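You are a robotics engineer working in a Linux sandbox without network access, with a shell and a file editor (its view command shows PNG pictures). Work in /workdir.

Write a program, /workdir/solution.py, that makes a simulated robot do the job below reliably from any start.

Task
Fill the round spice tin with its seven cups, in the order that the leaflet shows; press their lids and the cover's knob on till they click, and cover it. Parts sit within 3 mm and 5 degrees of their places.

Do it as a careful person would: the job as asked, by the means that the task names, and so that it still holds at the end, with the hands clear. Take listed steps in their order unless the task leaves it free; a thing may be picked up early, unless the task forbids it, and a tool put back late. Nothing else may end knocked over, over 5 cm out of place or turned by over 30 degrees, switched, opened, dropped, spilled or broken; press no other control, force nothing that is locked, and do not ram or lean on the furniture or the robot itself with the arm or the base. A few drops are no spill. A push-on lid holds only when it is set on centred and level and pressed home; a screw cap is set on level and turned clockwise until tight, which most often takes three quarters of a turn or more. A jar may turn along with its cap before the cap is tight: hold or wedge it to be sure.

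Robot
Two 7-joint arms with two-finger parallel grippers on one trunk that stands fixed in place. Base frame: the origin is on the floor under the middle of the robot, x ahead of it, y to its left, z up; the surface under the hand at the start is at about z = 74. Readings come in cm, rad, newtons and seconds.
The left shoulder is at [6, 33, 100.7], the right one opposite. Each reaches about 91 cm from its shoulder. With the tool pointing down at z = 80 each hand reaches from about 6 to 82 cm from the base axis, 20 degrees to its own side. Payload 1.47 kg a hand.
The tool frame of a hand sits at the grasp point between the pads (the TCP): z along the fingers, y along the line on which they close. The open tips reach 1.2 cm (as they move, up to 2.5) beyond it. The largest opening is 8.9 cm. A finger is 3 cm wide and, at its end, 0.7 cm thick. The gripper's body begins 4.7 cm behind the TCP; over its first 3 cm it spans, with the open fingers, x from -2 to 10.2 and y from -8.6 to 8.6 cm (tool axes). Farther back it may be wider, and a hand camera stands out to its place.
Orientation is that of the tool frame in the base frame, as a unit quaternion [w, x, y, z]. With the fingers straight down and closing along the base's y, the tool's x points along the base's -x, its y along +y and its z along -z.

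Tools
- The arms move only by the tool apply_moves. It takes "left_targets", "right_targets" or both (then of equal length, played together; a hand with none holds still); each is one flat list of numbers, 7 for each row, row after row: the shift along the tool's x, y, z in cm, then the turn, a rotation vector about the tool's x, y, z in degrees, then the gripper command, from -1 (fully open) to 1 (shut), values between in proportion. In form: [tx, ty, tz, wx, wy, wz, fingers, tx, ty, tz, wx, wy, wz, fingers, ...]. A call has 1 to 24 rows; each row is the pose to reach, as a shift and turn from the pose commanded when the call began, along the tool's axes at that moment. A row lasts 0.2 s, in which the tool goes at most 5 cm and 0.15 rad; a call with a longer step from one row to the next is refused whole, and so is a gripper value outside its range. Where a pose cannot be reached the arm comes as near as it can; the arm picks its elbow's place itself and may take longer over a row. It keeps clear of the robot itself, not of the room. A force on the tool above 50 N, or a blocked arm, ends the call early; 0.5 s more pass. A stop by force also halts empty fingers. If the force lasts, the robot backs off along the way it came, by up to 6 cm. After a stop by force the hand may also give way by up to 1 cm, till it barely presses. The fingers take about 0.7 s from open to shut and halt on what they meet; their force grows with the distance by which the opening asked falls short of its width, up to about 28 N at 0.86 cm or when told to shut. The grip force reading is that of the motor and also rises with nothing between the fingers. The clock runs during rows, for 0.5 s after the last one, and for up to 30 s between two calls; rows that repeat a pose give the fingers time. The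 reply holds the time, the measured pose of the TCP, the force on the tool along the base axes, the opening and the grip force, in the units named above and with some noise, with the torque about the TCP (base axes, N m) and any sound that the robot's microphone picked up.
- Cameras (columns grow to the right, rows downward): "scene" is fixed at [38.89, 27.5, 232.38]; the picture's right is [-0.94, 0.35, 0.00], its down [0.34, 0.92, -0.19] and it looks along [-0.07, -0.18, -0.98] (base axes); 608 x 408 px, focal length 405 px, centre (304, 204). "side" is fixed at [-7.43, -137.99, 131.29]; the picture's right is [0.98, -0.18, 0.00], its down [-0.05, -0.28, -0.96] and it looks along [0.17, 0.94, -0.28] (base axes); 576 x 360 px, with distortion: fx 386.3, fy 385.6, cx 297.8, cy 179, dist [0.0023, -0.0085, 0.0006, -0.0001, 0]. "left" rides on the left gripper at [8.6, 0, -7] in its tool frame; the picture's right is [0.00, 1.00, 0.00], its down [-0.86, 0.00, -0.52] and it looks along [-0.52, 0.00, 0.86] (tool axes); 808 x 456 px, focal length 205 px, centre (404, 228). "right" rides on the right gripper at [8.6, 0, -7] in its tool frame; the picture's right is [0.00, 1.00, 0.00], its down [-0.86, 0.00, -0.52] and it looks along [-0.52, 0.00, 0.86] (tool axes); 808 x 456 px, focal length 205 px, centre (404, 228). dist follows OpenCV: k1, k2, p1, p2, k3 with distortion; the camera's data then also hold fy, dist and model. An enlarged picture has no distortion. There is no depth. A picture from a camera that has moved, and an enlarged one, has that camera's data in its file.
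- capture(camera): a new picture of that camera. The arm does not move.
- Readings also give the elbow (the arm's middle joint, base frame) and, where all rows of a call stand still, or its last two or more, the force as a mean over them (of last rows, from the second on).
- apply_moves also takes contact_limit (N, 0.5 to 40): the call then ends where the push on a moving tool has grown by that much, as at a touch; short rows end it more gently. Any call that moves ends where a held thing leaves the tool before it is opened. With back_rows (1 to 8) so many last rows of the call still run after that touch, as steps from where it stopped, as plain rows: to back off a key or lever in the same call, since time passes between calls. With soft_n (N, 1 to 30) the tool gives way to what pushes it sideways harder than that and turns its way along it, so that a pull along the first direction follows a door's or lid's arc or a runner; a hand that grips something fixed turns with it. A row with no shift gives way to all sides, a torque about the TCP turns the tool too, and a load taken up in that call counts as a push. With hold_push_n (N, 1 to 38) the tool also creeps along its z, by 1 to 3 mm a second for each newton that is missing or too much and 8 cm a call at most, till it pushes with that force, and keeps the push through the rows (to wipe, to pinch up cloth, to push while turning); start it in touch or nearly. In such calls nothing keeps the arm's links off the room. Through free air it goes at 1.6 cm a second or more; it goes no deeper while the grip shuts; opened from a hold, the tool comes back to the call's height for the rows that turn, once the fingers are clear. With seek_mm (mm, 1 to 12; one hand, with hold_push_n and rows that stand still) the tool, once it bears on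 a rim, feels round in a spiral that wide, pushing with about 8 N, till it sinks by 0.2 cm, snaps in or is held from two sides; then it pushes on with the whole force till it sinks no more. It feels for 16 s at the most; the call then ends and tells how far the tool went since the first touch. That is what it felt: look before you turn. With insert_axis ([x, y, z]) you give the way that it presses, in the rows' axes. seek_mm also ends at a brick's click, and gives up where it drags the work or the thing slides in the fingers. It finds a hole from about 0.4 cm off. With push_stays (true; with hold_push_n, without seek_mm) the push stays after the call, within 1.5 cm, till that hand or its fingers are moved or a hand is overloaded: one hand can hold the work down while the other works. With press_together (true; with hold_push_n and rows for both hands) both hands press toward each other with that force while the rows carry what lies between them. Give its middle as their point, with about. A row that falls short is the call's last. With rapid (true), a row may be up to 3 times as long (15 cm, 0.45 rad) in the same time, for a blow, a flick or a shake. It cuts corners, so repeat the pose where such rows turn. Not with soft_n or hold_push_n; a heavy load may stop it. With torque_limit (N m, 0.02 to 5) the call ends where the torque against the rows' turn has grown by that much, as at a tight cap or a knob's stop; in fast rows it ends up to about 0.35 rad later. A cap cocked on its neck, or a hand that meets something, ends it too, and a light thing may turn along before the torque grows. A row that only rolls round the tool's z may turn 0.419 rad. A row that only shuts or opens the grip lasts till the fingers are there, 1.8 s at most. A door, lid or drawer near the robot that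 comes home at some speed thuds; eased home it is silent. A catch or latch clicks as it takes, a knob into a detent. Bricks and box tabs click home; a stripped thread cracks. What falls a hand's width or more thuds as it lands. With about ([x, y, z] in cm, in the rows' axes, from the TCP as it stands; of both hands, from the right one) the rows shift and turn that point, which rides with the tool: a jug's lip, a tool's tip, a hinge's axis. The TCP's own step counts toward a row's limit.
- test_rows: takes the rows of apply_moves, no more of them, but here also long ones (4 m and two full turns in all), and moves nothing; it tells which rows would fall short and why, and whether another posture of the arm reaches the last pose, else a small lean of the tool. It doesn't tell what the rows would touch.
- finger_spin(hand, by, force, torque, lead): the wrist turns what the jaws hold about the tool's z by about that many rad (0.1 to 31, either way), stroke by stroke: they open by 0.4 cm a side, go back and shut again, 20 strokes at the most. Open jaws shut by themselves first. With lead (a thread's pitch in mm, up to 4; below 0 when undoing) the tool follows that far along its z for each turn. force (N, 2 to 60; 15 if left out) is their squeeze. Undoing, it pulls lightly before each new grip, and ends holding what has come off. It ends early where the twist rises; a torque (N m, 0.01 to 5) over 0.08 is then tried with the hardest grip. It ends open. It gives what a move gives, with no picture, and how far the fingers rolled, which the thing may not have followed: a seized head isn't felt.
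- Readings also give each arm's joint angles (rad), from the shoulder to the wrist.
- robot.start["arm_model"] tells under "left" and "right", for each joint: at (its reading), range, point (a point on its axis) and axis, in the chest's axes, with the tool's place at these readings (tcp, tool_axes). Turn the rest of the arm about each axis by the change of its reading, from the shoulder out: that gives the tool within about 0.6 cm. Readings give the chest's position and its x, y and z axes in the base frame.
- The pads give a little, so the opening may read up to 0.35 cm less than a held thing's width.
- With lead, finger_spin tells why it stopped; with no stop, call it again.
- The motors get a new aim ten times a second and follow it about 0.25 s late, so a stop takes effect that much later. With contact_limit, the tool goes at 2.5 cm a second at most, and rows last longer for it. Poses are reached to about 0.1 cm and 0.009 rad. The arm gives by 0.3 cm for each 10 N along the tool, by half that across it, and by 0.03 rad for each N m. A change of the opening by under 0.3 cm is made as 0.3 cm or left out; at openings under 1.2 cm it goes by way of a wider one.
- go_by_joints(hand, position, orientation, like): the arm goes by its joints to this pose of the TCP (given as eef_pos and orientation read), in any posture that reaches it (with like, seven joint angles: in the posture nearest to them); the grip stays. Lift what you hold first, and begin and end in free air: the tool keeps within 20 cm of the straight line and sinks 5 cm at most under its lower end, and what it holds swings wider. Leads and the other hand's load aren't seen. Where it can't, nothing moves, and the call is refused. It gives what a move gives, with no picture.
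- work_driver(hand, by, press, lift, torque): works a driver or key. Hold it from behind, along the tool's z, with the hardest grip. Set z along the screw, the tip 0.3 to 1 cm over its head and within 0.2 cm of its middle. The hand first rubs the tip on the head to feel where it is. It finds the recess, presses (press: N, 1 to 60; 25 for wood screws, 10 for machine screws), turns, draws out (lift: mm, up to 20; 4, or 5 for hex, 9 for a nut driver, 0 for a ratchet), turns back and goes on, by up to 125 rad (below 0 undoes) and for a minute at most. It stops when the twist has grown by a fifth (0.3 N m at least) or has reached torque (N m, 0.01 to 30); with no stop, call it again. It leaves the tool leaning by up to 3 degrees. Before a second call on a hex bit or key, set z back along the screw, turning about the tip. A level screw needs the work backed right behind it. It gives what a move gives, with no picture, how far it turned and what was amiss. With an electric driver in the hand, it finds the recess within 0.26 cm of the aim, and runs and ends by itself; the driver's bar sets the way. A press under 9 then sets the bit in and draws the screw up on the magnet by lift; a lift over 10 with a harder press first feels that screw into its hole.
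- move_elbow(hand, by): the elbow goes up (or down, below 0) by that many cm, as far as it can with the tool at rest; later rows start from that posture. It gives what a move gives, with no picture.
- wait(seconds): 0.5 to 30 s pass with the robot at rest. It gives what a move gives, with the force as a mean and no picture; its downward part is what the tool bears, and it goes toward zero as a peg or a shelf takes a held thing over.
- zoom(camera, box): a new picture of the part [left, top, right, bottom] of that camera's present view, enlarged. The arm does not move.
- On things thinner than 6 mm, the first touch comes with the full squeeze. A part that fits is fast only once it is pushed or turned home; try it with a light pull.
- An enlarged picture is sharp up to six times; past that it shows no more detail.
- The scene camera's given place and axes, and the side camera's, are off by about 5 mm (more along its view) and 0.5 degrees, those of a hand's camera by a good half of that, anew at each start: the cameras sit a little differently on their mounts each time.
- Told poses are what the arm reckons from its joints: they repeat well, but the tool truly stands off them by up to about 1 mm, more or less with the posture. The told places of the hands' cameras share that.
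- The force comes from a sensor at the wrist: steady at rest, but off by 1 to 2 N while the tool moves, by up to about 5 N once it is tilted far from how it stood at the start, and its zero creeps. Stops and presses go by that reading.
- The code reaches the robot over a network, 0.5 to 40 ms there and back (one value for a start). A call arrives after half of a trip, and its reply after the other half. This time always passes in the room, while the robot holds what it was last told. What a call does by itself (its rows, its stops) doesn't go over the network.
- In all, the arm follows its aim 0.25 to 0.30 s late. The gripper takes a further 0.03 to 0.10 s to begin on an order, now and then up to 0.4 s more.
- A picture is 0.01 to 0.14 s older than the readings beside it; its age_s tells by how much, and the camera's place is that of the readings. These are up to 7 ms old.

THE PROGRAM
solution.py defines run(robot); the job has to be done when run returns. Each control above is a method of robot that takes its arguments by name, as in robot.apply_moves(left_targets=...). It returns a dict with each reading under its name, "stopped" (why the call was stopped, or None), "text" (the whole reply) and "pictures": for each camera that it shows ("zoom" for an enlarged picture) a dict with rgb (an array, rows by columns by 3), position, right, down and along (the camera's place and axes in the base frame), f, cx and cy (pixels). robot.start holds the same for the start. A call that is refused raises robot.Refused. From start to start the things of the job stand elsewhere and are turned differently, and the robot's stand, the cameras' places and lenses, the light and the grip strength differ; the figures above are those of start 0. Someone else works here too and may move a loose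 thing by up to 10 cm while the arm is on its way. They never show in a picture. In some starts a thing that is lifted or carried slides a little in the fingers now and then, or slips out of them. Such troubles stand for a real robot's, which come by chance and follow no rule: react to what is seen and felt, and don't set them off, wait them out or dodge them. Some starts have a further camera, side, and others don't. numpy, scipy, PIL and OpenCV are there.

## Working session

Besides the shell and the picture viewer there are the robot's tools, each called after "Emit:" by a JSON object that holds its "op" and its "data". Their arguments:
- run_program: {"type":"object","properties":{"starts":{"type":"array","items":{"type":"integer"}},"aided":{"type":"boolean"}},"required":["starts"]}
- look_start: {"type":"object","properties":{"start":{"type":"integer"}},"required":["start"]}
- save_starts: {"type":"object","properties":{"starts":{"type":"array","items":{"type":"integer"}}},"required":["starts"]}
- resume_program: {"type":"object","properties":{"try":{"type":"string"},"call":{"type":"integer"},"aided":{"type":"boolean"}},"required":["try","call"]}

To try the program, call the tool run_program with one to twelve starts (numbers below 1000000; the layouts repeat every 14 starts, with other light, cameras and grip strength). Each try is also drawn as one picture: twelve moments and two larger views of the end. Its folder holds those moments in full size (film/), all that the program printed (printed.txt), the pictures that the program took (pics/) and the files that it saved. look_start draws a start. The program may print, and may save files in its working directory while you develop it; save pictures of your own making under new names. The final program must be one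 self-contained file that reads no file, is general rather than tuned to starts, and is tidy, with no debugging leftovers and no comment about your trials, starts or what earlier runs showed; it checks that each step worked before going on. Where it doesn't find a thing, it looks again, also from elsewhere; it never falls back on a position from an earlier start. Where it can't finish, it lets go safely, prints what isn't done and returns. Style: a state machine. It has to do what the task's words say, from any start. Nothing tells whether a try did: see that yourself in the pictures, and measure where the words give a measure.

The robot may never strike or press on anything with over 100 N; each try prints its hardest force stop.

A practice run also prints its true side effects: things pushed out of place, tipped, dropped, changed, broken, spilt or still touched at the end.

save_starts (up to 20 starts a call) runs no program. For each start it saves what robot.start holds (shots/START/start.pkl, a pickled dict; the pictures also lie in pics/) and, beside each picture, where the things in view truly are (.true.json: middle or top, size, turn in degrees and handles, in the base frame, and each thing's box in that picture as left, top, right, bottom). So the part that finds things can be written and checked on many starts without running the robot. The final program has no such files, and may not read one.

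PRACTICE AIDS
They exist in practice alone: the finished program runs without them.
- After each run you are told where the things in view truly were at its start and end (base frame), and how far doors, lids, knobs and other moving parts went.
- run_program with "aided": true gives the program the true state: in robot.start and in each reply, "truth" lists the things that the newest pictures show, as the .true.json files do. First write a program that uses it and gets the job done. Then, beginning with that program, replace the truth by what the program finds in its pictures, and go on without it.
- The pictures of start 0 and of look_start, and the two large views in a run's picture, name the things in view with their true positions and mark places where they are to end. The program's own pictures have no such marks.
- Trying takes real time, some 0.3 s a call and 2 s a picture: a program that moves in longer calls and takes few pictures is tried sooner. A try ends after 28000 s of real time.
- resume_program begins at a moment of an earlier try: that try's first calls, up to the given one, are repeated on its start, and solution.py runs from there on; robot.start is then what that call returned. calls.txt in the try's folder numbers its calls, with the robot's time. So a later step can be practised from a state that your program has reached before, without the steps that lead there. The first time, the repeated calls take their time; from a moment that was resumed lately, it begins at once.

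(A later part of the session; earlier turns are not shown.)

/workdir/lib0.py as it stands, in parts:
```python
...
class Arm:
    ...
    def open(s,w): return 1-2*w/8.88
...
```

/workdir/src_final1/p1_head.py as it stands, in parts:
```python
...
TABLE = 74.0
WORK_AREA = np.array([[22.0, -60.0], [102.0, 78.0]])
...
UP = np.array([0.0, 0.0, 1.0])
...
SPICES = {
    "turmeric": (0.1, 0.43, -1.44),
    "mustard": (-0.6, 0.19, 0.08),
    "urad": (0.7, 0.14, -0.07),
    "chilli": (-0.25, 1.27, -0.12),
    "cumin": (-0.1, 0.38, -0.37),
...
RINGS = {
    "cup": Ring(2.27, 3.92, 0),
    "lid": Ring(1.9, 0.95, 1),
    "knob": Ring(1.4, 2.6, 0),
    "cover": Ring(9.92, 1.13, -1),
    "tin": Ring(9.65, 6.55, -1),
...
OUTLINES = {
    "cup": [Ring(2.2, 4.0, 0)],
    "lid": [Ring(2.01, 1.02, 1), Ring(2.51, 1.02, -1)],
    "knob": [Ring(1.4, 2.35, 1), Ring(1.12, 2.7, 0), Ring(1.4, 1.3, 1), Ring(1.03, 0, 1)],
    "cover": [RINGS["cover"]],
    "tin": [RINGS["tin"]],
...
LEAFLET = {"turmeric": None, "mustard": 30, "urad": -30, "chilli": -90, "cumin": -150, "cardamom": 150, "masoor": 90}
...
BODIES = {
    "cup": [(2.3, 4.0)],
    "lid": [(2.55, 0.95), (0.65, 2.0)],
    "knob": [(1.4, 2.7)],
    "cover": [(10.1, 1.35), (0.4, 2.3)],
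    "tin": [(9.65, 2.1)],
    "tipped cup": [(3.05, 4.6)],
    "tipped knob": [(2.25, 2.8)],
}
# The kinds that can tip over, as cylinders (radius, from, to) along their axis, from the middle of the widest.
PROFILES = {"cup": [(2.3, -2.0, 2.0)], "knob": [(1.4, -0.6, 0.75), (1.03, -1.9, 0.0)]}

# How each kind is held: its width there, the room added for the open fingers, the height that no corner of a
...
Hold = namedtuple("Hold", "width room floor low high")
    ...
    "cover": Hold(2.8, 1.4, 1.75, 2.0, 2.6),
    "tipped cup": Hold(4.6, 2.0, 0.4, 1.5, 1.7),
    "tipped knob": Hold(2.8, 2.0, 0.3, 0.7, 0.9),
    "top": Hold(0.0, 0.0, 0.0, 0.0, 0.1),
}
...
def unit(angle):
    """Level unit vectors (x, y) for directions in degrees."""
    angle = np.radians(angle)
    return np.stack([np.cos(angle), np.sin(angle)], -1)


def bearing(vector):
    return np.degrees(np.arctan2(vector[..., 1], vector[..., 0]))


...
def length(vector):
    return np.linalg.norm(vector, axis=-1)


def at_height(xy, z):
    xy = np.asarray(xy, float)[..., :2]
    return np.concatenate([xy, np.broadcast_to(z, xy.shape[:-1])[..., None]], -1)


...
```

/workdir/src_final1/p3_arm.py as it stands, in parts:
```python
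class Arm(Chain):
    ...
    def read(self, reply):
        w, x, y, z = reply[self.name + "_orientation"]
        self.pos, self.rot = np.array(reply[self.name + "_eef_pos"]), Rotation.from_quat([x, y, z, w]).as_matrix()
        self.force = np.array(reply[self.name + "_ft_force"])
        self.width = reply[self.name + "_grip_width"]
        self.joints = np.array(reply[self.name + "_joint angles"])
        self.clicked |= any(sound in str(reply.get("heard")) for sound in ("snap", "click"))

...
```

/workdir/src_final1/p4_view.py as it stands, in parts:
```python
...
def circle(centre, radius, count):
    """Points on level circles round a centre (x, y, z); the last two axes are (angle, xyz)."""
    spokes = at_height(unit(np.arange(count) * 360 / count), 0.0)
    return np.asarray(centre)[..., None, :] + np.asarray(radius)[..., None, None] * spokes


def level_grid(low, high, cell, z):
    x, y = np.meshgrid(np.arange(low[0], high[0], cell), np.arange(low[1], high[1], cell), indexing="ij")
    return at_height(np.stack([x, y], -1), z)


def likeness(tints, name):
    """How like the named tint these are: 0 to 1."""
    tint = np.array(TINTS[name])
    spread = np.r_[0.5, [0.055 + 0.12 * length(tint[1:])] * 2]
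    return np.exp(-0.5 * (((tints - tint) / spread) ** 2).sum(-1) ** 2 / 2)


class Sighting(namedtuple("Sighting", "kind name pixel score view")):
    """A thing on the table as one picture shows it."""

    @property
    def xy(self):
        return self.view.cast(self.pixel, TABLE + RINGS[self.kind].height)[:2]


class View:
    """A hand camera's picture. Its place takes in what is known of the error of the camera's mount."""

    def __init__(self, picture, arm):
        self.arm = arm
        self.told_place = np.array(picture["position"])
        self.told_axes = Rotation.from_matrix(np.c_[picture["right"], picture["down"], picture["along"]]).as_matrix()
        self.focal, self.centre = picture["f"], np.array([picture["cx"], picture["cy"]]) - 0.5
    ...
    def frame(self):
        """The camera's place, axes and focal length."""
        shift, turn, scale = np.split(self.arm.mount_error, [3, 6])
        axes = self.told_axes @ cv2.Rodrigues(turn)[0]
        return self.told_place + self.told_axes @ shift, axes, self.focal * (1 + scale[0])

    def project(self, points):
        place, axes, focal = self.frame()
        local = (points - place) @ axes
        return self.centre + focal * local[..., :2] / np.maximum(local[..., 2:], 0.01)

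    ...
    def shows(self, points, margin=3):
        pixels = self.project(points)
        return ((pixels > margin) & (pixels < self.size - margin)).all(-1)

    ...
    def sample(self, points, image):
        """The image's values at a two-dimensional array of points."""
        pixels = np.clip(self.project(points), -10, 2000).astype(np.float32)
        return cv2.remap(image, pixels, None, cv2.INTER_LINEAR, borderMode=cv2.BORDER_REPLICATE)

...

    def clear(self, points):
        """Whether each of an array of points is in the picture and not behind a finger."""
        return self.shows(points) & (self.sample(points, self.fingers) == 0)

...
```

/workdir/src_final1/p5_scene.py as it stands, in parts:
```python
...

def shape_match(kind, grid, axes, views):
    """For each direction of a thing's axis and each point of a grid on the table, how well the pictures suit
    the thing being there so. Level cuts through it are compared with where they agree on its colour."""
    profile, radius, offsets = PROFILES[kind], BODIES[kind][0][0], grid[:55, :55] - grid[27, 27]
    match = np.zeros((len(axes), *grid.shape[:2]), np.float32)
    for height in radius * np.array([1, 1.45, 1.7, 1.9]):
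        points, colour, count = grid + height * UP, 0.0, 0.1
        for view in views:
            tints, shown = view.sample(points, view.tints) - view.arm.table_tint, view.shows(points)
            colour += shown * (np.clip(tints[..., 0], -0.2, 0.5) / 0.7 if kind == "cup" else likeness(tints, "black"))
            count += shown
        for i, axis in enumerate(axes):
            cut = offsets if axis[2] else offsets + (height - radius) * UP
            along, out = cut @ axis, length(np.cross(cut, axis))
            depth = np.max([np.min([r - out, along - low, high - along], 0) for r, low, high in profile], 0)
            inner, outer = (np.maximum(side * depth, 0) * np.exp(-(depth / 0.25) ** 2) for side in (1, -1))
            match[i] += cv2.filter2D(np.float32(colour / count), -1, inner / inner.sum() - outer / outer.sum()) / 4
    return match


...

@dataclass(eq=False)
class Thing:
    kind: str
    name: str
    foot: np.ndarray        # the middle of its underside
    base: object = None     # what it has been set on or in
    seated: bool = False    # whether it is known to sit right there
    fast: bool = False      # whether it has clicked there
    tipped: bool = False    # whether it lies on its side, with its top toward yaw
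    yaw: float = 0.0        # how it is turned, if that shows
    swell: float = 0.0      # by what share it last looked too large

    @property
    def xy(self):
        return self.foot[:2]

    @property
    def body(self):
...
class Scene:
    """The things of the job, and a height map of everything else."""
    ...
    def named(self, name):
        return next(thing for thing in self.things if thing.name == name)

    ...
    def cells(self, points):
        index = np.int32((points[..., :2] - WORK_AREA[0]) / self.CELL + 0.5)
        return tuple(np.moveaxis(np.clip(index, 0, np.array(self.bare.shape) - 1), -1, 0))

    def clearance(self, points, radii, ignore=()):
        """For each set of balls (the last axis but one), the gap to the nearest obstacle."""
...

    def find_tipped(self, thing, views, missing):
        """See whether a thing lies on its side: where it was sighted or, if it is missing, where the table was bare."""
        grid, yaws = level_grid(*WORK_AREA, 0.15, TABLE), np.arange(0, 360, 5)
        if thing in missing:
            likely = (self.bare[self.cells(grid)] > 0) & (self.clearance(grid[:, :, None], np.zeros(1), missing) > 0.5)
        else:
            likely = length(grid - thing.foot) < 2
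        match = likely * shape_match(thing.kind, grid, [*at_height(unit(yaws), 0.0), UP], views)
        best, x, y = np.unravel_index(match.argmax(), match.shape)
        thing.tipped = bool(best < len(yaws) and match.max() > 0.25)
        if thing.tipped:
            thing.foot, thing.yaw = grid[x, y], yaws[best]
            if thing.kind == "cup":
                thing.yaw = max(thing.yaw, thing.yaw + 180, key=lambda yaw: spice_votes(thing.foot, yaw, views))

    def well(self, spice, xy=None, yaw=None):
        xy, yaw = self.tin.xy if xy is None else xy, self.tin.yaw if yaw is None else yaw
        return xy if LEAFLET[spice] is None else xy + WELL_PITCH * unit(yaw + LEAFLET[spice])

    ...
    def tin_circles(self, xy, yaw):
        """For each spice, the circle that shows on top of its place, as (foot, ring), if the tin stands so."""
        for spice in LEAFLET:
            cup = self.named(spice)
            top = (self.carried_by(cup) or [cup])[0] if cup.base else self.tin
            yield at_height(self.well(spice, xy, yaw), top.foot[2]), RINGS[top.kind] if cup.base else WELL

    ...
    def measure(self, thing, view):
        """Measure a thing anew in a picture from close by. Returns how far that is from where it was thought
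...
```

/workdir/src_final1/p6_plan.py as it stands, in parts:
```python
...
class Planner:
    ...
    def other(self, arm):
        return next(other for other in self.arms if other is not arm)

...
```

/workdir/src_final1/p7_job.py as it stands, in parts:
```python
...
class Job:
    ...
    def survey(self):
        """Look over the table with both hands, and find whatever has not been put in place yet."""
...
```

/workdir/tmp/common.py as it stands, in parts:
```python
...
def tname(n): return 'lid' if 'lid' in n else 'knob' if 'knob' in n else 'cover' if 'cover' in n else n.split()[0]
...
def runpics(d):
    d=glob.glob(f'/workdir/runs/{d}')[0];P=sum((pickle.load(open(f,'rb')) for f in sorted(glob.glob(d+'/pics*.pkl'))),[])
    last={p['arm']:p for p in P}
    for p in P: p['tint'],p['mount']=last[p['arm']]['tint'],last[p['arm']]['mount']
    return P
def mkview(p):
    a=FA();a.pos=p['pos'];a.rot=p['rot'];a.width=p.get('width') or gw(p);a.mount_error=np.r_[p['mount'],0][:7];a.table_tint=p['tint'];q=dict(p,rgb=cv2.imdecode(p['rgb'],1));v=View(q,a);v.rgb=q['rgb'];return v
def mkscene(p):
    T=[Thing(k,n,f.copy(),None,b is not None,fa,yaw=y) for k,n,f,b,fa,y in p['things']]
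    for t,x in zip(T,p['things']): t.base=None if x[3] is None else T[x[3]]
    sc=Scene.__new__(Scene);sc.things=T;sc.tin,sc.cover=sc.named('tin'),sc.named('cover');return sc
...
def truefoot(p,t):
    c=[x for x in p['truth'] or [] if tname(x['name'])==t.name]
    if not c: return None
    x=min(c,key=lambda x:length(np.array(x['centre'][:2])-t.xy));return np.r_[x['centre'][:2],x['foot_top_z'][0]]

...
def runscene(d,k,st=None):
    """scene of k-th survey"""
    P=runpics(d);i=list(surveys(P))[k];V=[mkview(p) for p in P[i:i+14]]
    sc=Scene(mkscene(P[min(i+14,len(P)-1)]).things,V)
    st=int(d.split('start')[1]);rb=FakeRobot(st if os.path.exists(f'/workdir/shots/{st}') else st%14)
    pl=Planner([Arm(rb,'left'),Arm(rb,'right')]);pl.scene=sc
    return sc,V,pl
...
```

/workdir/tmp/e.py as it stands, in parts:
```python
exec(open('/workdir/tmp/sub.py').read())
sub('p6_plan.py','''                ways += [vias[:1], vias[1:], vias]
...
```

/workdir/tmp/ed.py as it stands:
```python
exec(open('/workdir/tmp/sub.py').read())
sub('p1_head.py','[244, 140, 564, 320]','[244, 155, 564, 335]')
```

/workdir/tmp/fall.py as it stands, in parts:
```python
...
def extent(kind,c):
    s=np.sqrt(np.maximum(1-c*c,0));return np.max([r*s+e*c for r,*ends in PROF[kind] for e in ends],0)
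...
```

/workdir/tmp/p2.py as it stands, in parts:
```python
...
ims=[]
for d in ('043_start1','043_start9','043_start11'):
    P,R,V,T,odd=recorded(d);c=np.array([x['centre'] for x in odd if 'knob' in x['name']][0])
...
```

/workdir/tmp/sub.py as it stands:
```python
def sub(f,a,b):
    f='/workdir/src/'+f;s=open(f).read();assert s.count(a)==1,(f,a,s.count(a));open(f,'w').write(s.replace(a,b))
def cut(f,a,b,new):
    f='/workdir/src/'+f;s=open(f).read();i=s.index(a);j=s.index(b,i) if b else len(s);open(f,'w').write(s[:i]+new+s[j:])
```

View /workdir/tmp/a.png

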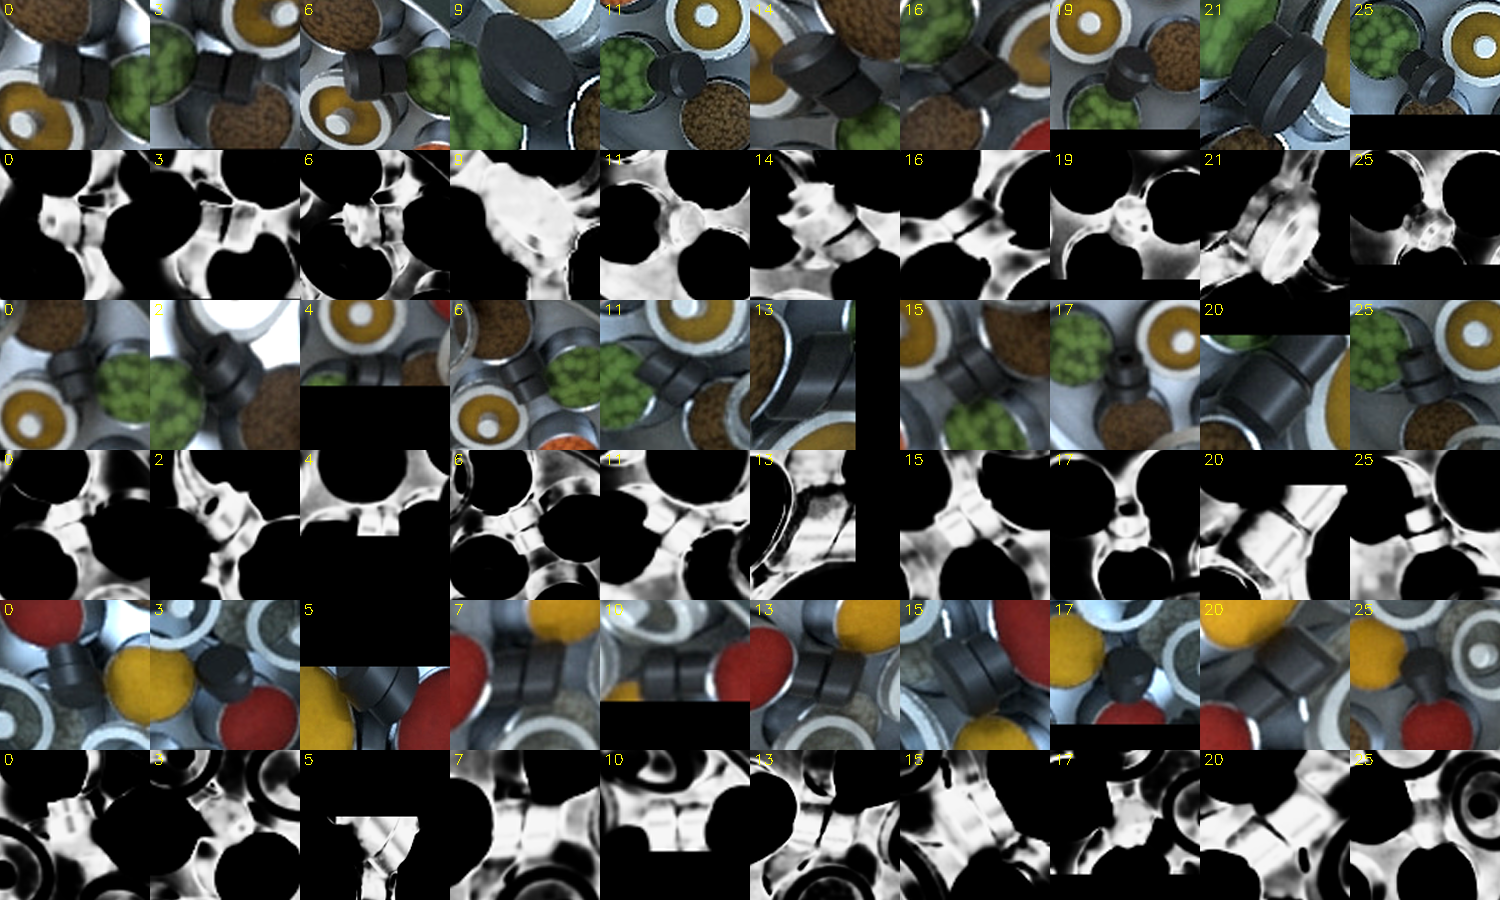

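```bash
cd /workdir && cat > tmp/ed1.py <<'E'
exec(open('/workdir/tmp/sub.py').read())
sub('p1_head.py','''    "tipped cup": [(3.05, 4.6)],
    "tipped knob": [(2.25, 2.8)],
}
# The kinds that can tip over, as cylinders (radius, from, to) along their axis, from the middle of the widest.
PROFILES = {"cup": [(2.3, -2.0, 2.0)], "knob": [(1.4, -0.6, 0.75), (1.03, -1.9, 0.0)]}
''','''}
# The kinds that can fall, as cylinders (radius, from, to) along their axis. A fallen thing is taken by the first
# cylinder, whose middle counts as the thing's middle.
PROFILES = {
    "cup": [(2.3, -2.0, 2.0)],
    "lid": [(2.53, -0.5, 0.5), (0.62, 0.4, 1.5)],
    "knob": [(1.4, -0.6, 0.7), (1.05, -1.9, -0.6)],
    "cover": [(1.4, -0.6, 0.7), (10.0, -3.2, -2.1)],
}
''')
sub('p1_head.py','''    "tipped cup": Hold(4.6, 2.0, 0.4, 1.5, 1.7),
    "tipped knob": Hold(2.8, 2.0, 0.3, 0.7, 0.9),
''','')
cut('p5_scene.py','def shape_match(','@dataclass','''def extent(kind, cosine):
    """How far a thing reaches from its middle, in a direction that has this cosine with its axis."""
    sine = np.sqrt(np.maximum(1 - cosine ** 2, 0))
    return np.max([radius * sine + end * cosine for radius, *ends in PROFILES[kind] for end in ends], 0)


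''')
sub('p5_scene.py','''    tipped: bool = False    # whether it lies on its side, with its top toward yaw
''','''    axis: object = None     # where its top points, if it has fallen and does not stand on the table
''')
cut('p5_scene.py','''    @property
    def body(self):''','''    @property
    def top(self):''','''    @property
    def fallen(self):
        return self.axis is not None

    @property
    def body(self):
        if not self.fallen:
            return BODIES[self.kind]
        radius = extent(self.kind, np.linspace(-1, 1, 21) * length(self.axis[:2])).max()
        return [(radius, extent(self.kind, self.axis[2]) + extent(self.kind, -self.axis[2]))]

''')
cut('p5_scene.py','    def find_tipped(','    def well(','')
open('/workdir/src/p5z_finder.py','w').write('''

class Finder:
    """Looks for a thing that may have fallen, in any attitude, by its colour and its contour in the pictures
    of a survey. A pose is the thing's middle and its axis."""

    def __init__(self, scene, thing, views, missing):
        self.scene, self.thing, self.views, self.unknown = scene, thing, views, [thing, *missing]
        known = [(other.foot, ring) for other in scene.things if other not in self.unknown and not other.fallen
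                 for ring in OUTLINES[other.kind]] + list(scene.tin_circles(scene.tin.xy, scene.tin.yaw))
        circles = [circle(foot + ring.height * UP, ring.radius, 36) for foot, ring in known]
        self.edges = [view.edge_directions(circles) for view in views]
        self.colours = [np.float32(self.own_colour(view.tints - view.arm.table_tint)) for view in views]
        # Points of the contour, with x toward the camera and z along the axis: each with its tangent,
        # and with the end from which alone it can be seen, if any.
        contour = []
        for radius, low, high in PROFILES[thing.kind]:
            contour += [(radius * x, radius * y, z, -y, x, 0, end * (x < 0))
                        for end, z in ((-1, low), (1, high)) for x, y in unit(np.arange(15, 360, 30))]
            contour += [(0, y, z, 0, 0, 1, 0) for y in (-radius, radius) for z in np.arange(low + 0.4, high, 0.8)]
        self.points, self.tangents, self.ends = np.split(np.float32(contour).T, [3, 6])

    def own_colour(self, tints):
        if self.thing.kind == "cup":
            return 1 - likeness(tints, "table")
        return likeness(tints, "white" if self.thing.kind == "lid" else "black")

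    def mean(self, poses, images, measure):
        """For each pose, the mean of a measure over the pictures that show it. Few pictures count for less."""
        total, count = np.zeros(len(poses)), np.full(len(poses), 2.0)
        for view, image in zip(self.views, images):
            shown = np.flatnonzero(view.shows(poses[:, :3], 10))
            for batch in np.split(shown, range(4000, len(shown), 4000)) if len(shown) else ():
                total[batch] += measure(view, image, poses[batch])
                count[batch] += 1
        return total / count

    def colour_match(self, poses):
        """How well the colour at each middle suits the thing: 0 to 1, and 0 where something else is."""
        scene, middles = self.scene, poses[:, :3]
        free = scene.clearance(middles[:, None], np.zeros(1), [*self.unknown, scene.tin]) > 0
        match = self.mean(middles, self.colours, lambda view, image, points: view.sample(points[None], image)[0])
        return match * (free & (scene.bare[scene.cells(middles)] > 1.3))

    def contour_match(self, view, edges, poses):
        """How well the contour follows one picture's edges in each pose: -1 to 1."""
        eye, axes, focal = view.frame()
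        middle, axis = (poses[:, :3] - eye) @ axes, poses[:, 3:] @ axes
        side = np.cross(middle, axis) + 1e-6
        side /= length(side)[:, None]
        frames = np.float32([np.cross(side, axis), side, axis]).T
        points, tangents = frames @ self.points + np.float32(middle.T[..., None]), frames @ self.tangents
        slopes = points[:2] / points[2]
        dx, dy = tangents[:2] - slopes * tangents[2]
        found = cv2.remap(edges, *np.float32(focal * slopes + view.centre[:, None, None]), cv2.INTER_LINEAR)
        match = (found[..., 0] * (dx * dx - dy * dy) + found[..., 1] * 2 * dx * dy) / (dx * dx + dy * dy + 0.05)
        return np.average(match, 1, (middle * axis).sum(1)[:, None] * self.ends <= 0)

    def supported(self, poses):
        """Whether the thing could rest so: on the table, on the cover, or in or on the tin."""
        scene, kind = self.scene, self.thing.kind
        height = poses[:, 2] - TABLE
        lowest = height - extent(kind, -poses[:, 5])
        highest = np.where((length(poses[:, :2] - scene.cover.xy) < 10) & (kind != "cover"), 1.9, 0.5)
        in_tin = length(poses[:, :2] - scene.tin.xy) < RINGS["tin"].radius
        return np.where(in_tin, (height > 2.2) & (lowest > 0.2), (lowest > -0.4) & (lowest < highest))

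    def scores(self, poses, blur):
        edges = [cv2.GaussianBlur(image, (0, 0), blur) for image in self.edges]
        return self.mean(poses, edges, self.contour_match) * self.colour_match(poses) * self.supported(poses)

    def spice_votes(self, middle, axis):
        """Above zero if this end of a cup shows its spice, below zero if it is seen not to."""
        end, votes = middle + PROFILES["cup"][0][2] * axis, 0.0
        for view in self.views:
            ray = view.told_place - end
            tint = np.median(view.tint(end, [0.3, 0.6]), (0, 1))
            miss = np.minimum(length(tint[1:]), length(tint[1:] - STEEL)) - length(tint[1:] - SPICES[self.thing.name][1:])
            votes += view.shows(end) * max(0, ray @ axis / length(ray) - 0.2) * np.sign(miss)
        return votes

    def find(self, low, high):
        """Note how the thing lies between two corners. Returns whether it is there."""
        middles = np.vstack([level_grid(low, high, 0.6, TABLE + z).reshape(-1, 3) for z in np.arange(0.6, 11, 0.6)])
        middles = middles[self.colour_match(middles) > 0.35]
        rises = np.linspace(1, -1, 90)
        axes = at_height(np.sqrt(1 - rises ** 2)[:, None] * unit(137.5 * np.arange(90)), rises)
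        poses = np.c_[np.repeat(middles, len(axes), 0), np.tile(axes, (len(middles), 1))]
        poses = poses[self.supported(poses)]
        if not len(poses):
            return False
        poses, chance = poses[np.argsort(-self.scores(poses, 2.5))[:300]], np.random.default_rng(0)
        for step in np.geomspace(0.3, 0.03, 12):
            trials = poses[:, None] + step * chance.normal(size=(len(poses), 30, 6)) * [1, 1, 1, 0.5, 0.5, 0.5]
            trials[:, 0] = poses
            trials[..., 3:] /= length(trials[..., 3:])[..., None]
            scores = self.scores(trials.reshape(-1, 6), max(1, 8 * step)).reshape(len(poses), -1)
            poses = trials[np.arange(len(poses)), scores.argmax(1)]
        self.best = scores.max()
        if scores.max() < 0.08:
            return False
        thing, (middle, axis) = self.thing, np.split(poses[scores.max(1).argmax()], 2)
        if thing.kind == "cup":
            axis = max(axis, -axis, key=lambda way: self.spice_votes(middle, way))
        self.pose = middle, axis
        thing.foot, thing.axis = middle - extent(thing.kind, -axis[2]) * UP, axis
        if thing.foot[2] < TABLE + 0.5 and length(thing.xy - self.scene.tin.xy) > RINGS["tin"].radius:
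            thing.foot[2] = TABLE
            thing.axis = None if axis[2] > np.cos(np.radians(10)) else axis
        return True
''')
sub('p4_view.py','''    def clear(self, points):''','''    def edge_directions(self, known):
        """The picture's edges, but for those along known lines, as the cosine and sine of twice their direction."""
        dx, dy = (cv2.Sobel(self.colour, cv2.CV_32F, *order, scale=1 / 8) for order in ((1, 0), (0, 1)))
        xx, yy, xy = (t.mean(2) for t in (dx * dx, dy * dy, dx * dy))
        edges = cv2.merge([yy - xx, -2 * xy]) / (xx + yy + EPS ** 2)[..., None]
        lines = [np.int32(np.clip(self.project(line), -5000, 5000).round()) for line in known if self.shows(line).any()]
        return cv2.polylines(edges, lines, True, 0, MASKW)

    def clear(self, points):''')
E
python3 tmp/ed1.py; ls src; LC_ALL=C ls src/p*.py; ls runs/029* runs/030* runs/037* runs/026* runs/027* runs/028*| head -50 | tr '\n' ' '
```

```text
p1_head.py
p2_chain.py
p3_arm.py
p4_view.py
p5_scene.py
p5z_finder.py
p6_plan.py
p7_job.py
src/p1_head.py
src/p2_chain.py
src/p3_arm.py
src/p4_view.py
src/p5_scene.py
src/p5z_finder.py
src/p6_plan.py
src/p7_job.py
runs/026_start305: calls.txt film film.png pics printed.txt solution.py  runs/027_start304: calls.txt film film.png log.txt pics pics.pkl pics2.pkl pics3.pkl printed.txt solution.py  runs/028_start305: calls.txt film film.png log.txt pics pics.pkl pics2.pkl pics3.pkl printed.txt solution.py  runs/029_start203: calls.txt film film.png log.txt pics pics.pkl pics2.pkl pics3.pkl printed.txt solution.py  runs/030_start208: calls.txt film film.png log.txt pics 
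```

```bash
cd /workdir; md5sum solution.py final_v1.py; diff -rq src src_final1; grep -n "tipped" src/*.py | cut -c1-90; ls src/p*.py | tr '\n' ' '; python3 - <<'E'
exec(open('/workdir/tmp/common.py').read())
for d in ('027_start304','028_start305','029_start203','030_start208','037_start205'):
    P=runpics(d);print(d,len(P),''.join(p['state'][0] for p in P)[:200],P[0]['truth'] is not None)
E
```

```text
72cd0409e9715c9de80d4f686f40f0a8  solution.py
72cd0409e9715c9de80d4f686f40f0a8  final_v1.py
Files src/p1_head.py and src_final1/p1_head.py differ
Files src/p4_view.py and src_final1/p4_view.py differ
Files src/p5_scene.py and src_final1/p5_scene.py differ
Only in src: p5z_finder.py
src/p6_plan.py:11:# The ways to take a tipped thing, the best first: the hand's yaw agains
src/p6_plan.py:44:    if thing.tipped:
src/p6_plan.py:125:        or has tipped over, how to take it to a free spot of the table.
src/p6_plan.py:128:        ways = [(thing.yaw + yaw, turn) for yaw, turn in TIPPED_WAYS] i
src/p6_plan.py:131:            pair = None if thing.base or thing.tipped else self.best_pa
src/p6_plan.py:171:        if thing.tipped:
src/p7_job.py:27:    and to stand it up if it has tipped over.
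src/p7_job.py:96:        if abs(self.arm.width - self.thing.hold.width + 0.06) > (0.9 if s
src/p7_job.py:129:            if len(groups) == len(names) and self.attempt < 3 and not an
src/p7_job.py:135:            thing.tipped = thing.tipped and certainty(members) < 2.8
src/p7_job.py:136:            if thing.tipped:
src/p7_job.py:137:                self.scene.find_tipped(thing, views, [])
src/p7_job.py:141:                self.scene.find_tipped(thing, views, missing[i:])
src/p7_job.py:142:            if not thing.tipped:
src/p7_job.py:160:                return self.straddle if self.thing.tipped else self.look
src/p7_job.py:208:        """Set the part down on the table. If it had tipped over, a new 
src/p7_job.py:216:        return self.survey if thing.tipped else self.check
src/p7_job.py:304:        """Put back what is still held, and draw the hand up. What has f
src/p7_job.py:314:            self.thing.tipped = self.thing.kind in PROFILES
src/p1_head.py src/p2_chain.py src/p3_arm.py src/p4_view.py src/p5_scene.py src/p5z_finder.py src/p6_plan.py src/p7_job.py 027_start304 145 sssssssssssssssssssssssssssssssssssssssssssssssssssslaaaaclaaaacpclaaaacpclaaaacpclaaaacpclaasssssssssssssslaaaacpclaaaacpclaaaacpclaaaacpcllaaac False
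028_start305 128 sssssssssssssssssssssssssssssssssssssssssssssssssssslaaaaclaaaacpclaaaacpclaaaacpclaaaacpclaaaacpclaaaacpclaaaacpclaaaacpcllaaac False
029_start203 294 sssssssssssssssssssssssssssssssssssssssssssssssssssssssssssssssssssssssssssssssssssssssssssssssssssssssssssssssssssssssssssssssssssssssssssssssssssssssssssslaaaaclaaaaclaaaaclaaaaclaaaaclaaaaclaaaacla True
030_start208 450 sssssssssssssssssssssssssssssssssssssssssssssssssssssssssssssssssssssssssssssssssssssssssssssssssssssssssssssssssssssssssssssssssslaaaaclaaaaclaaaacsssssssssssssssssssssssssslaaaaclaaaacssssssssssssss True
037_start205 404 sssssssssssssssssssssssssslaaaaclaaaacsssssssssssssssssssssssssssssssssssssssssssssssssssslaaaacssssssssssssssssssssssssssssssssssssssssssssssssssssssssssssssssssssssssssssssssssssssssssssssssssssssss True
```

```bash
cd /workdir && cat > tmp/fe.py <<'E'
exec(open('/workdir/tmp/common.py').read())
kindof=lambda x:'cup' if tname(x['name']) in SPICES else tname(x['name'])
def tiltof(a): return np.degrees(np.arccos(a[2]))
def case(d,k=0):
    P=runpics(d);R=[p for p in P if p['state']=='record'] or P[26*k:26*k+26];V=[mkview(p) for p in R];T={}
    for p in R:
        for x in p['truth'] or []:
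            key=next((k for k in T if k[0]==x['name'] and length(np.array(k[1])-x['centre'])<1),(x['name'],tuple(x['centre'])));T[key]=x
    T=[x for x in T.values() if x['name'].endswith((' cup','cup lid','cover knob','big steel cover'))]
    s2=mkscene(R[0]);things=[s2.tin]
    for x in T:
        t=Thing(kindof(x),tname(x['name']),np.r_[x['centre'][:2],x['foot_top_z'][0]]);t.x=x;things.append(t)
        z=x['centre'][2];t.odd=x['tilt']>2 or abs(z-{'cup':76.2,'lid':75,'knob':75.4,'cover':75.2}[t.kind])>.25 and z!=78.7
        if t.odd: t.axis=UP;t.foot[2]=z-extent(t.kind,-1)*.7
    for t in things[1:]:
        if not t.odd and t.kind=='cup' and t.foot[2]>74.2: t.base=s2.tin
    for t in things[1:]:
        if not t.odd and t.kind=='lid' and t.foot[2]>77: t.base=min((c for c in things if c.kind=='cup'),key=lambda c:length(c.xy-t.xy))
    for n in LEAFLET:
        if not any(t.name==n for t in things): t=Thing('cup',n,np.zeros(3));t.odd=False;t.x=None;things.append(t)
    if R[0]['state']=='record':
        sc,_,_=runscene(d,0);sc.things=things;sc.tin,sc.cover=sc.named('tin'),sc.named('cover')
    else: sc=Scene(things,V)
    return sc,V
def attempt(sc,V,t,local=False):
    keep=t.foot.copy(),t.axis;f=Finder(sc,t,V,[]);t0=time.time()
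    ok=f.find(*([t.xy-2.5,t.xy+2.5] if local else WORK_AREA));x=t.x
    s=f'{t.name[:5]:5} z{x["centre"][2]} t{x["tilt"]:3}: '
    if ok:
        m,a=f.pose;c=m+a*{'cup':0,'lid':.5,'knob':-.55,'cover':-2}[t.kind];e=c-x['centre']
        s+=f'{f.best:.2f} err {length(e[:2]):.1f} {e[2]:+.1f} t{tiltof(a):.0f} {"F" if t.fallen else "-"} {time.time()-t0:.0f}s'+' BAD'*int(length(e)>.7 or abs(tiltof(a)-x['tilt'])>20)
        if t.kind=='cup': s+=f' v{f.spice_votes(m,a):.1f}/{f.spice_votes(m,-a):.1f} yaw {bearing(a):.0f}'
    else: s+='NONE %.2f'%getattr(f,'best',-1)
    t.foot,t.axis=keep;return s,f
D1=['042_start3','042_start8','042_start10','043_start1','043_start5'];D2=['043_start9','043_start11','029_start203','030_start208','037_start205']
E
cat > tmp/p4.py <<'E'
exec(open('/workdir/tmp/fe.py').read())
exec(sys.argv[2])
for d in eval(sys.argv[1]):
    sc,V=case(d)
    print(d[:3]+d[9:],' | '.join(attempt(sc,V,t)[0] for t in sc.things[1:] if t.odd and t.kind in KINDS),flush=True)
E
cat > tmp/p4.sh <<'E'
cd /workdir; export OMP_NUM_THREADS=1; python3 tmp/${2:-p4}.py D1 "$1" > tmp/o1.txt 2>&1 & python3 tmp/${2:-p4}.py D2 "$1" > tmp/o2.txt 2>&1; wait; cat tmp/o1.txt tmp/o2.txt
E
sh tmp/p4.sh "EPS=.02;MASKW=3;STEEL=np.array([.07,.05]);KINDS=['cup','lid','knob']"
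```

```text
0423 masoo z80.1 t 30: 0.31 err 0.1 +0.1 t29 F 22s v7.3/0.0 yaw 70 | carda z80.1 t 59: 0.29 err 0.0 -0.0 t60 F 24s v5.0/0.0 yaw -68 | cumin z77.3 t  0: 0.36 err 0.0 +0.0 t4 F 21s v5.6/0.0 yaw 124 | lid   z76.3 t  0: 0.35 err 0.0 +0.4 t11 F 10s | knob  z75.3 t 76: 0.17 err 0.6 +0.5 t14 F 8s BAD
0428 masoo z77.3 t  0: 0.40 err 0.2 -0.1 t9 F 18s v3.6/0.0 yaw 60 | carda z77.3 t 57: 0.25 err 0.0 -0.1 t60 F 20s v2.2/0.0 yaw 32 | cumin z80.7 t 90: 0.31 err 0.0 +0.1 t92 F 21s v0.1/-0.8 yaw 53 | lid   z75.1 t153: 0.50 err 0.0 +0.0 t149 F 10s
04210 chill z77.4 t125: 0.27 err 27.0 +0.6 t147 F 17s BAD v0.0/-6.1 yaw 65 | urad  z78.4 t 91: 0.27 err 0.2 +0.0 t92 F 18s v0.3/0.1 yaw 178 | lid   z76.3 t  0: 0.38 err 0.2 +0.2 t11 F 10s | knob  z75.4 t 93: 0.13 err 1.0 -0.0 t72 F 9s BAD
0431 lid   z75.0 t180: 0.50 err 0.0 +0.1 t176 F 11s | lid   z78.6 t100: 0.30 err 8.0 +0.9 t172 F 11s BAD | lid   z79.6 t  0: 0.29 err 7.1 -0.1 t174 F 11s BAD | knob  z79.1 t 54: 0.14 err 0.1 +0.1 t50 F 8s
0435 lid   z78.3 t116: 0.28 err 23.7 -2.6 t159 F 8s BAD | lid   z75.0 t180: 0.56 err 0.1 +0.0 t178 F 8s | lid   z79.4 t  0: 0.37 err 0.1 +0.1 t3 F 9s | knob  z78.4 t  9: 0.15 err 0.2 +0.5 t171 F 7s BAD
0439 lid   z78.9 t 20: 0.33 err 0.2 +0.9 t160 F 10s BAD | lid   z78.9 t141: 0.32 err 6.8 +0.7 t174 F 9s BAD | lid   z75.0 t180: 0.58 err 0.1 +0.2 t178 F 10s | knob  z78.6 t118: 0.14 err 62.2 -2.5 t48 F 9s BAD
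04311 lid   z79.4 t  0: 0.37 err 0.1 +0.1 t6 F 10s | lid   z80.5 t 29: 0.39 err 0.1 +0.1 t24 F 10s | lid   z75.1 t152: 0.41 err 0.0 -0.3 t165 F 9s | knob  z78.7 t 56: 0.13 err 59.0 -2.6 t54 F 8s BAD
029203 turme z76.3 t 90: 0.41 err 0.2 -0.1 t91 F 22s v3.1/0.0 yaw 159 | chill z76.3 t 90: 0.35 err 0.1 -0.2 t87 F 23s v0.6/-0.5 yaw 97 | urad  z76.3 t 90: 0.35 err 0.1 -0.1 t90 F 23s v1.8/0.0 yaw 84 | musta z76.3 t 90: 0.37 err 0.1 -0.2 t91 F 23s v-0.3/-0.5 yaw -174 | cumin z76.3 t 90: 0.43 err 0.1 -0.1 t90 F 22s v0.5/0.0 yaw 13 | knob  z75.3 t 76: 0.23 err 0.1 +0.0 t29 F 11s BAD
030208 turme z76.3 t 90: 0.38 err 0.1 -0.1 t90 F 22s v1.1/-0.1 yaw -115 | chill z76.3 t 90: 0.39 err 0.0 -0.1 t90 F 21s v0.7/-0.1 yaw 39 | urad  z76.3 t 90: 0.39 err 0.0 +0.0 t91 F 23s v1.6/-0.0 yaw -44 | masoo z76.3 t 90: 0.38 err 0.1 -0.1 t89 F 22s v0.2/-0.4 yaw -11 | carda z76.3 t 90: 0.36 err 0.2 -0.1 t90 F 19s v0.4/-0.2 yaw 128 | cumin z76.3 t 90: 0.38 err 0.1 -0.0 t91 F 20s v0.1/0.0 yaw -12 | knob  z75.4 t 90: 0.21 err 0.3 -0.4 t2 - 9s BAD
037205 chill z76.3 t 90: 0.38 err 0.2 -0.1 t91 F 19s v0.7/0.0 yaw 0 | urad  z76.3 t 90: 0.35 err 0.2 -0.1 t91 F 18s v1.5/0.0 yaw -41 | masoo z76.3 t 90: 0.45 err 0.1 -0.0 t90 F 20s v0.9/-1.3 yaw -96 | carda z76.3 t 90: 0.39 err 0.3 -0.1 t90 F 19s v0.4/0.0 yaw 23 | cumin z76.3 t 90: 0.36 err 0.2 -0.1 t89 F 20s v0.3/-1.6 yaw 38 | knob  z75.4 t 90: 0.24 err 0.2 +0.3 t85 F 8s
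```

```bash
cd /workdir; ls; ls src tmp | head -150; wc -l src/*.py; cat src/p1_head.py
```

```text
__pycache__
data
exp.py
final_v1.py
kinlib.py
lib0.py
lib1.py
pics
runs
shots
solution.py
src
src_final1
src_v16
src_v19
src_v23
src_v24
src_v25
start0
tmp
vis0.py
src:
p1_head.py
p2_chain.py
p3_arm.py
p4_view.py
p5_scene.py
p5z_finder.py
p6_plan.py
p7_job.py

tmp:
a.png
b.png
build.sh
cal0L.npy
cmp.py
common.py
d1.py
d10.py
d2.py
d3.py
d4.py
d5.py
d6.py
d7.py
d8.py
d9.py
drop.py
e.py
e1.py
e10.py
e11.py
e12.py
e13.py
e2.py
e3.py
e4.py
e5.py
e6.py
e7.py
e8.py
e9.py
ed.py
ed1.py
expA.py
f1.py
f2.py
f3.py
f4.py
f5.py
f6.py
f7.py
f8.py
f9.py
fall.py
fe.py
g.png
g1.py
g2.png
g2.py
g3.py
g4.py
grid.py
h1.py
ik.py
k1.py
k2.py
k3.py
k4.py
k5.py
kin.py
kin2.py
l1.py
lay.py
ly.py
m0.png
m1.png
m1.py
m2.py
m3.py
mkres.py
mkrig.sh
mo.py
mont.py
n1.py
n2.py
n3.py
n4.py
n5.py
o.txt
o1.txt
o10.txt
o2.txt
o3.txt
o8.txt
p1.py
p2.py
p3.py
p4.py
p4.sh
plan.sh
pr.py
q.py
r79.png
r80.png
r81.png
rig.py
seq.py
show.sh
solution_v23.py
st.py
sub.py
t1.py
t2.py
tail.py
v.py
w.py
w2.py
why.py
  140 src/p1_head.py
   98 src/p2_chain.py
   96 src/p3_arm.py
  211 src/p4_view.py
  238 src/p5_scene.py
  110 src/p5z_finder.py
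  197 src/p6_plan.py
  331 src/p7_job.py
 1421 total
"""Fill the spice tin as its leaflet shows, press the lids and the knob home, and cover the tin.

Lengths are in cm, forces in N, and angles in degrees unless they are joint angles.
"""
from collections import namedtuple
from dataclasses import dataclass
from itertools import product

import cv2
import numpy as np
from scipy.ndimage import gaussian_filter1d
from scipy.optimize import least_squares
from scipy.spatial.transform import Rotation

TABLE = 74.0
WORK_AREA = np.array([[22.0, -60.0], [102.0, 78.0]])
MOUNT_SPREAD = np.array([0.3, 0.3, 0.3, 0.006, 0.006, 0.006, 0.01])    # a camera's shift, turn and change of scale
UP = np.array([0.0, 0.0, 1.0])
FULLY_OPEN = 8.88

# The tint of each spice: brightness, red over green and blue over green, as logarithms against the table's.
SPICES = {
    "turmeric": (0.1, 0.43, -1.44),
    "mustard": (-0.6, 0.19, 0.08),
    "urad": (0.7, 0.14, -0.07),
    "chilli": (-0.25, 1.27, -0.12),
    "cumin": (-0.1, 0.38, -0.37),
    "cardamom": (0.05, -0.12, -0.56),
    "masoor": (0.15, 0.77, -0.54),
}
TINTS = {"table": (-0.1, 0.0, 0.0), "white": (0.8, 0.11, 0.02), "black": (-0.4, 0.1, 0.06), **SPICES}

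# The circle by which each kind of thing is found: its radius, its height over the thing's foot,
# and whether the picture grows brighter (1), darker (-1) or either (0) on crossing it outward.
Ring = namedtuple("Ring", "radius height contrast")
RINGS = {
    "cup": Ring(2.27, 3.92, 0),
    "lid": Ring(1.9, 0.95, 1),
    "knob": Ring(1.4, 2.6, 0),
    "cover": Ring(9.92, 1.13, -1),
    "tin": Ring(9.65, 6.55, -1),
}
# The circles that make up each kind's outline from close by.
OUTLINES = {
    "cup": [Ring(2.2, 4.0, 0)],
    "lid": [Ring(2.01, 1.02, 1), Ring(2.51, 1.02, -1)],
    "knob": [Ring(1.4, 2.35, 1), Ring(1.12, 2.7, 0), Ring(1.4, 1.3, 1), Ring(1.03, 0, 1)],
    "cover": [RINGS["cover"]],
    "tin": [RINGS["tin"]],
}
WELL = Ring(2.5, 2.1, 0)
WELL_PITCH = 6.18

# The leaflet: turmeric goes in the middle, then the others go round it clockwise from the back left.
# Each has the bearing of its well from the middle of the tin.
LEAFLET = {"turmeric": None, "mustard": 30, "urad": -30, "chilli": -90, "cumin": -150, "cardamom": 150, "masoor": 90}

# Each kind as upright cylinders (radius, top).
BODIES = {
    "cup": [(2.3, 4.0)],
    "lid": [(2.55, 0.95), (0.65, 2.0)],
    "knob": [(1.4, 2.7)],
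    "cover": [(10.1, 1.35), (0.4, 2.3)],
    "tin": [(9.65, 2.1)],
}
# The kinds that can fall, as cylinders (radius, from, to) along their axis. A fallen thing is taken by the first
# cylinder, whose middle counts as the thing's middle.
PROFILES = {
    "cup": [(2.3, -2.0, 2.0)],
    "lid": [(2.53, -0.5, 0.5), (0.62, 0.4, 1.5)],
    "knob": [(1.4, -0.6, 0.7), (1.05, -1.9, -0.6)],
    "cover": [(1.4, -0.6, 0.7), (10.0, -3.2, -2.1)],
}

# How each kind is held: its width there, the room added for the open fingers, the height that no corner of a
# finger may pass, and the lowest and highest that the finger tips may be at its axis. Heights are over its foot.
Hold = namedtuple("Hold", "width room floor low high")
HOLDS = {
    "cup": Hold(4.6, 1.1, 1.5, 2.5, 2.6),
    "lid": Hold(1.3, 1.4, 1.05, 1.05, 1.3),
    "knob": Hold(2.8, 1.4, 0.4, 0.9, 1.3),
    "cover": Hold(2.8, 1.4, 1.75, 2.0, 2.6),
    "top": Hold(0.0, 0.0, 0.0, 0.0, 0.1),
}

# How each kind goes on what takes it: the heights of its foot, over the other's, where it begins to enter
# and where it comes to rest, the play between them, and how much farther it goes as it clicks.
Fit = namedtuple("Fit", "entry rest play click")
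FITS = {
    "cup": Fit(2.1, 0.4, 0.2, 0.0),
    "lid": Fit(4.0, 3.45, 0.1, 0.15),
    "knob": Fit(2.35, 1.4, 0.1, 0.1),
    "cover": Fit(6.55, 5.6, 0.15, 0.0),
}
CARRY_HEIGHT = TABLE + 9.5
LEAST_ROOM = 0.6
HARDEST_PRESS = 40.0

# The parts of a hand camera's picture that are used: clear of the fingers, all before the gripper's body,
# and round what the fingers hold.
FAR_BOX, WIDE_BOX, CLOSE_BOX = [167, 0, 641, 268], [107, 0, 701, 335], [244, 155, 564, 335]


class Trouble(Exception):
    """A step did not go as it should."""


def unit(angle):
    """Level unit vectors (x, y) for directions in degrees."""
    angle = np.radians(angle)
    return np.stack([np.cos(angle), np.sin(angle)], -1)


def bearing(vector):
    return np.degrees(np.arctan2(vector[..., 1], vector[..., 0]))


def wrap(angle, period=360.0):
    return (angle + period / 2) % period - period / 2


def length(vector):
    return np.linalg.norm(vector, axis=-1)


def at_height(xy, z):
    xy = np.asarray(xy, float)[..., :2]
    return np.concatenate([xy, np.broadcast_to(z, xy.shape[:-1])[..., None]], -1)


def attitude(yaw, lean):
    """Tool axes: the camera stands out toward yaw, and the fingers lean that way from straight down."""
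    yaw, lean = np.broadcast_arrays(np.radians(yaw), np.radians(lean))
    cy, sy, cl, sl = np.cos(yaw), np.sin(yaw), np.cos(lean), np.sin(lean)
    rows = [[cy * cl, sy, cy * sl], [sy * cl, -cy, sy * sl], [sl, 0 * sl, -cl]]
    return np.moveaxis(np.array(rows), (0, 1), (-2, -1))


def yaw_and_lean(rot):
    return bearing(rot[:2, 1]) + 90, bearing(np.array([-rot[2, 2], rot[2, 0]]))
```

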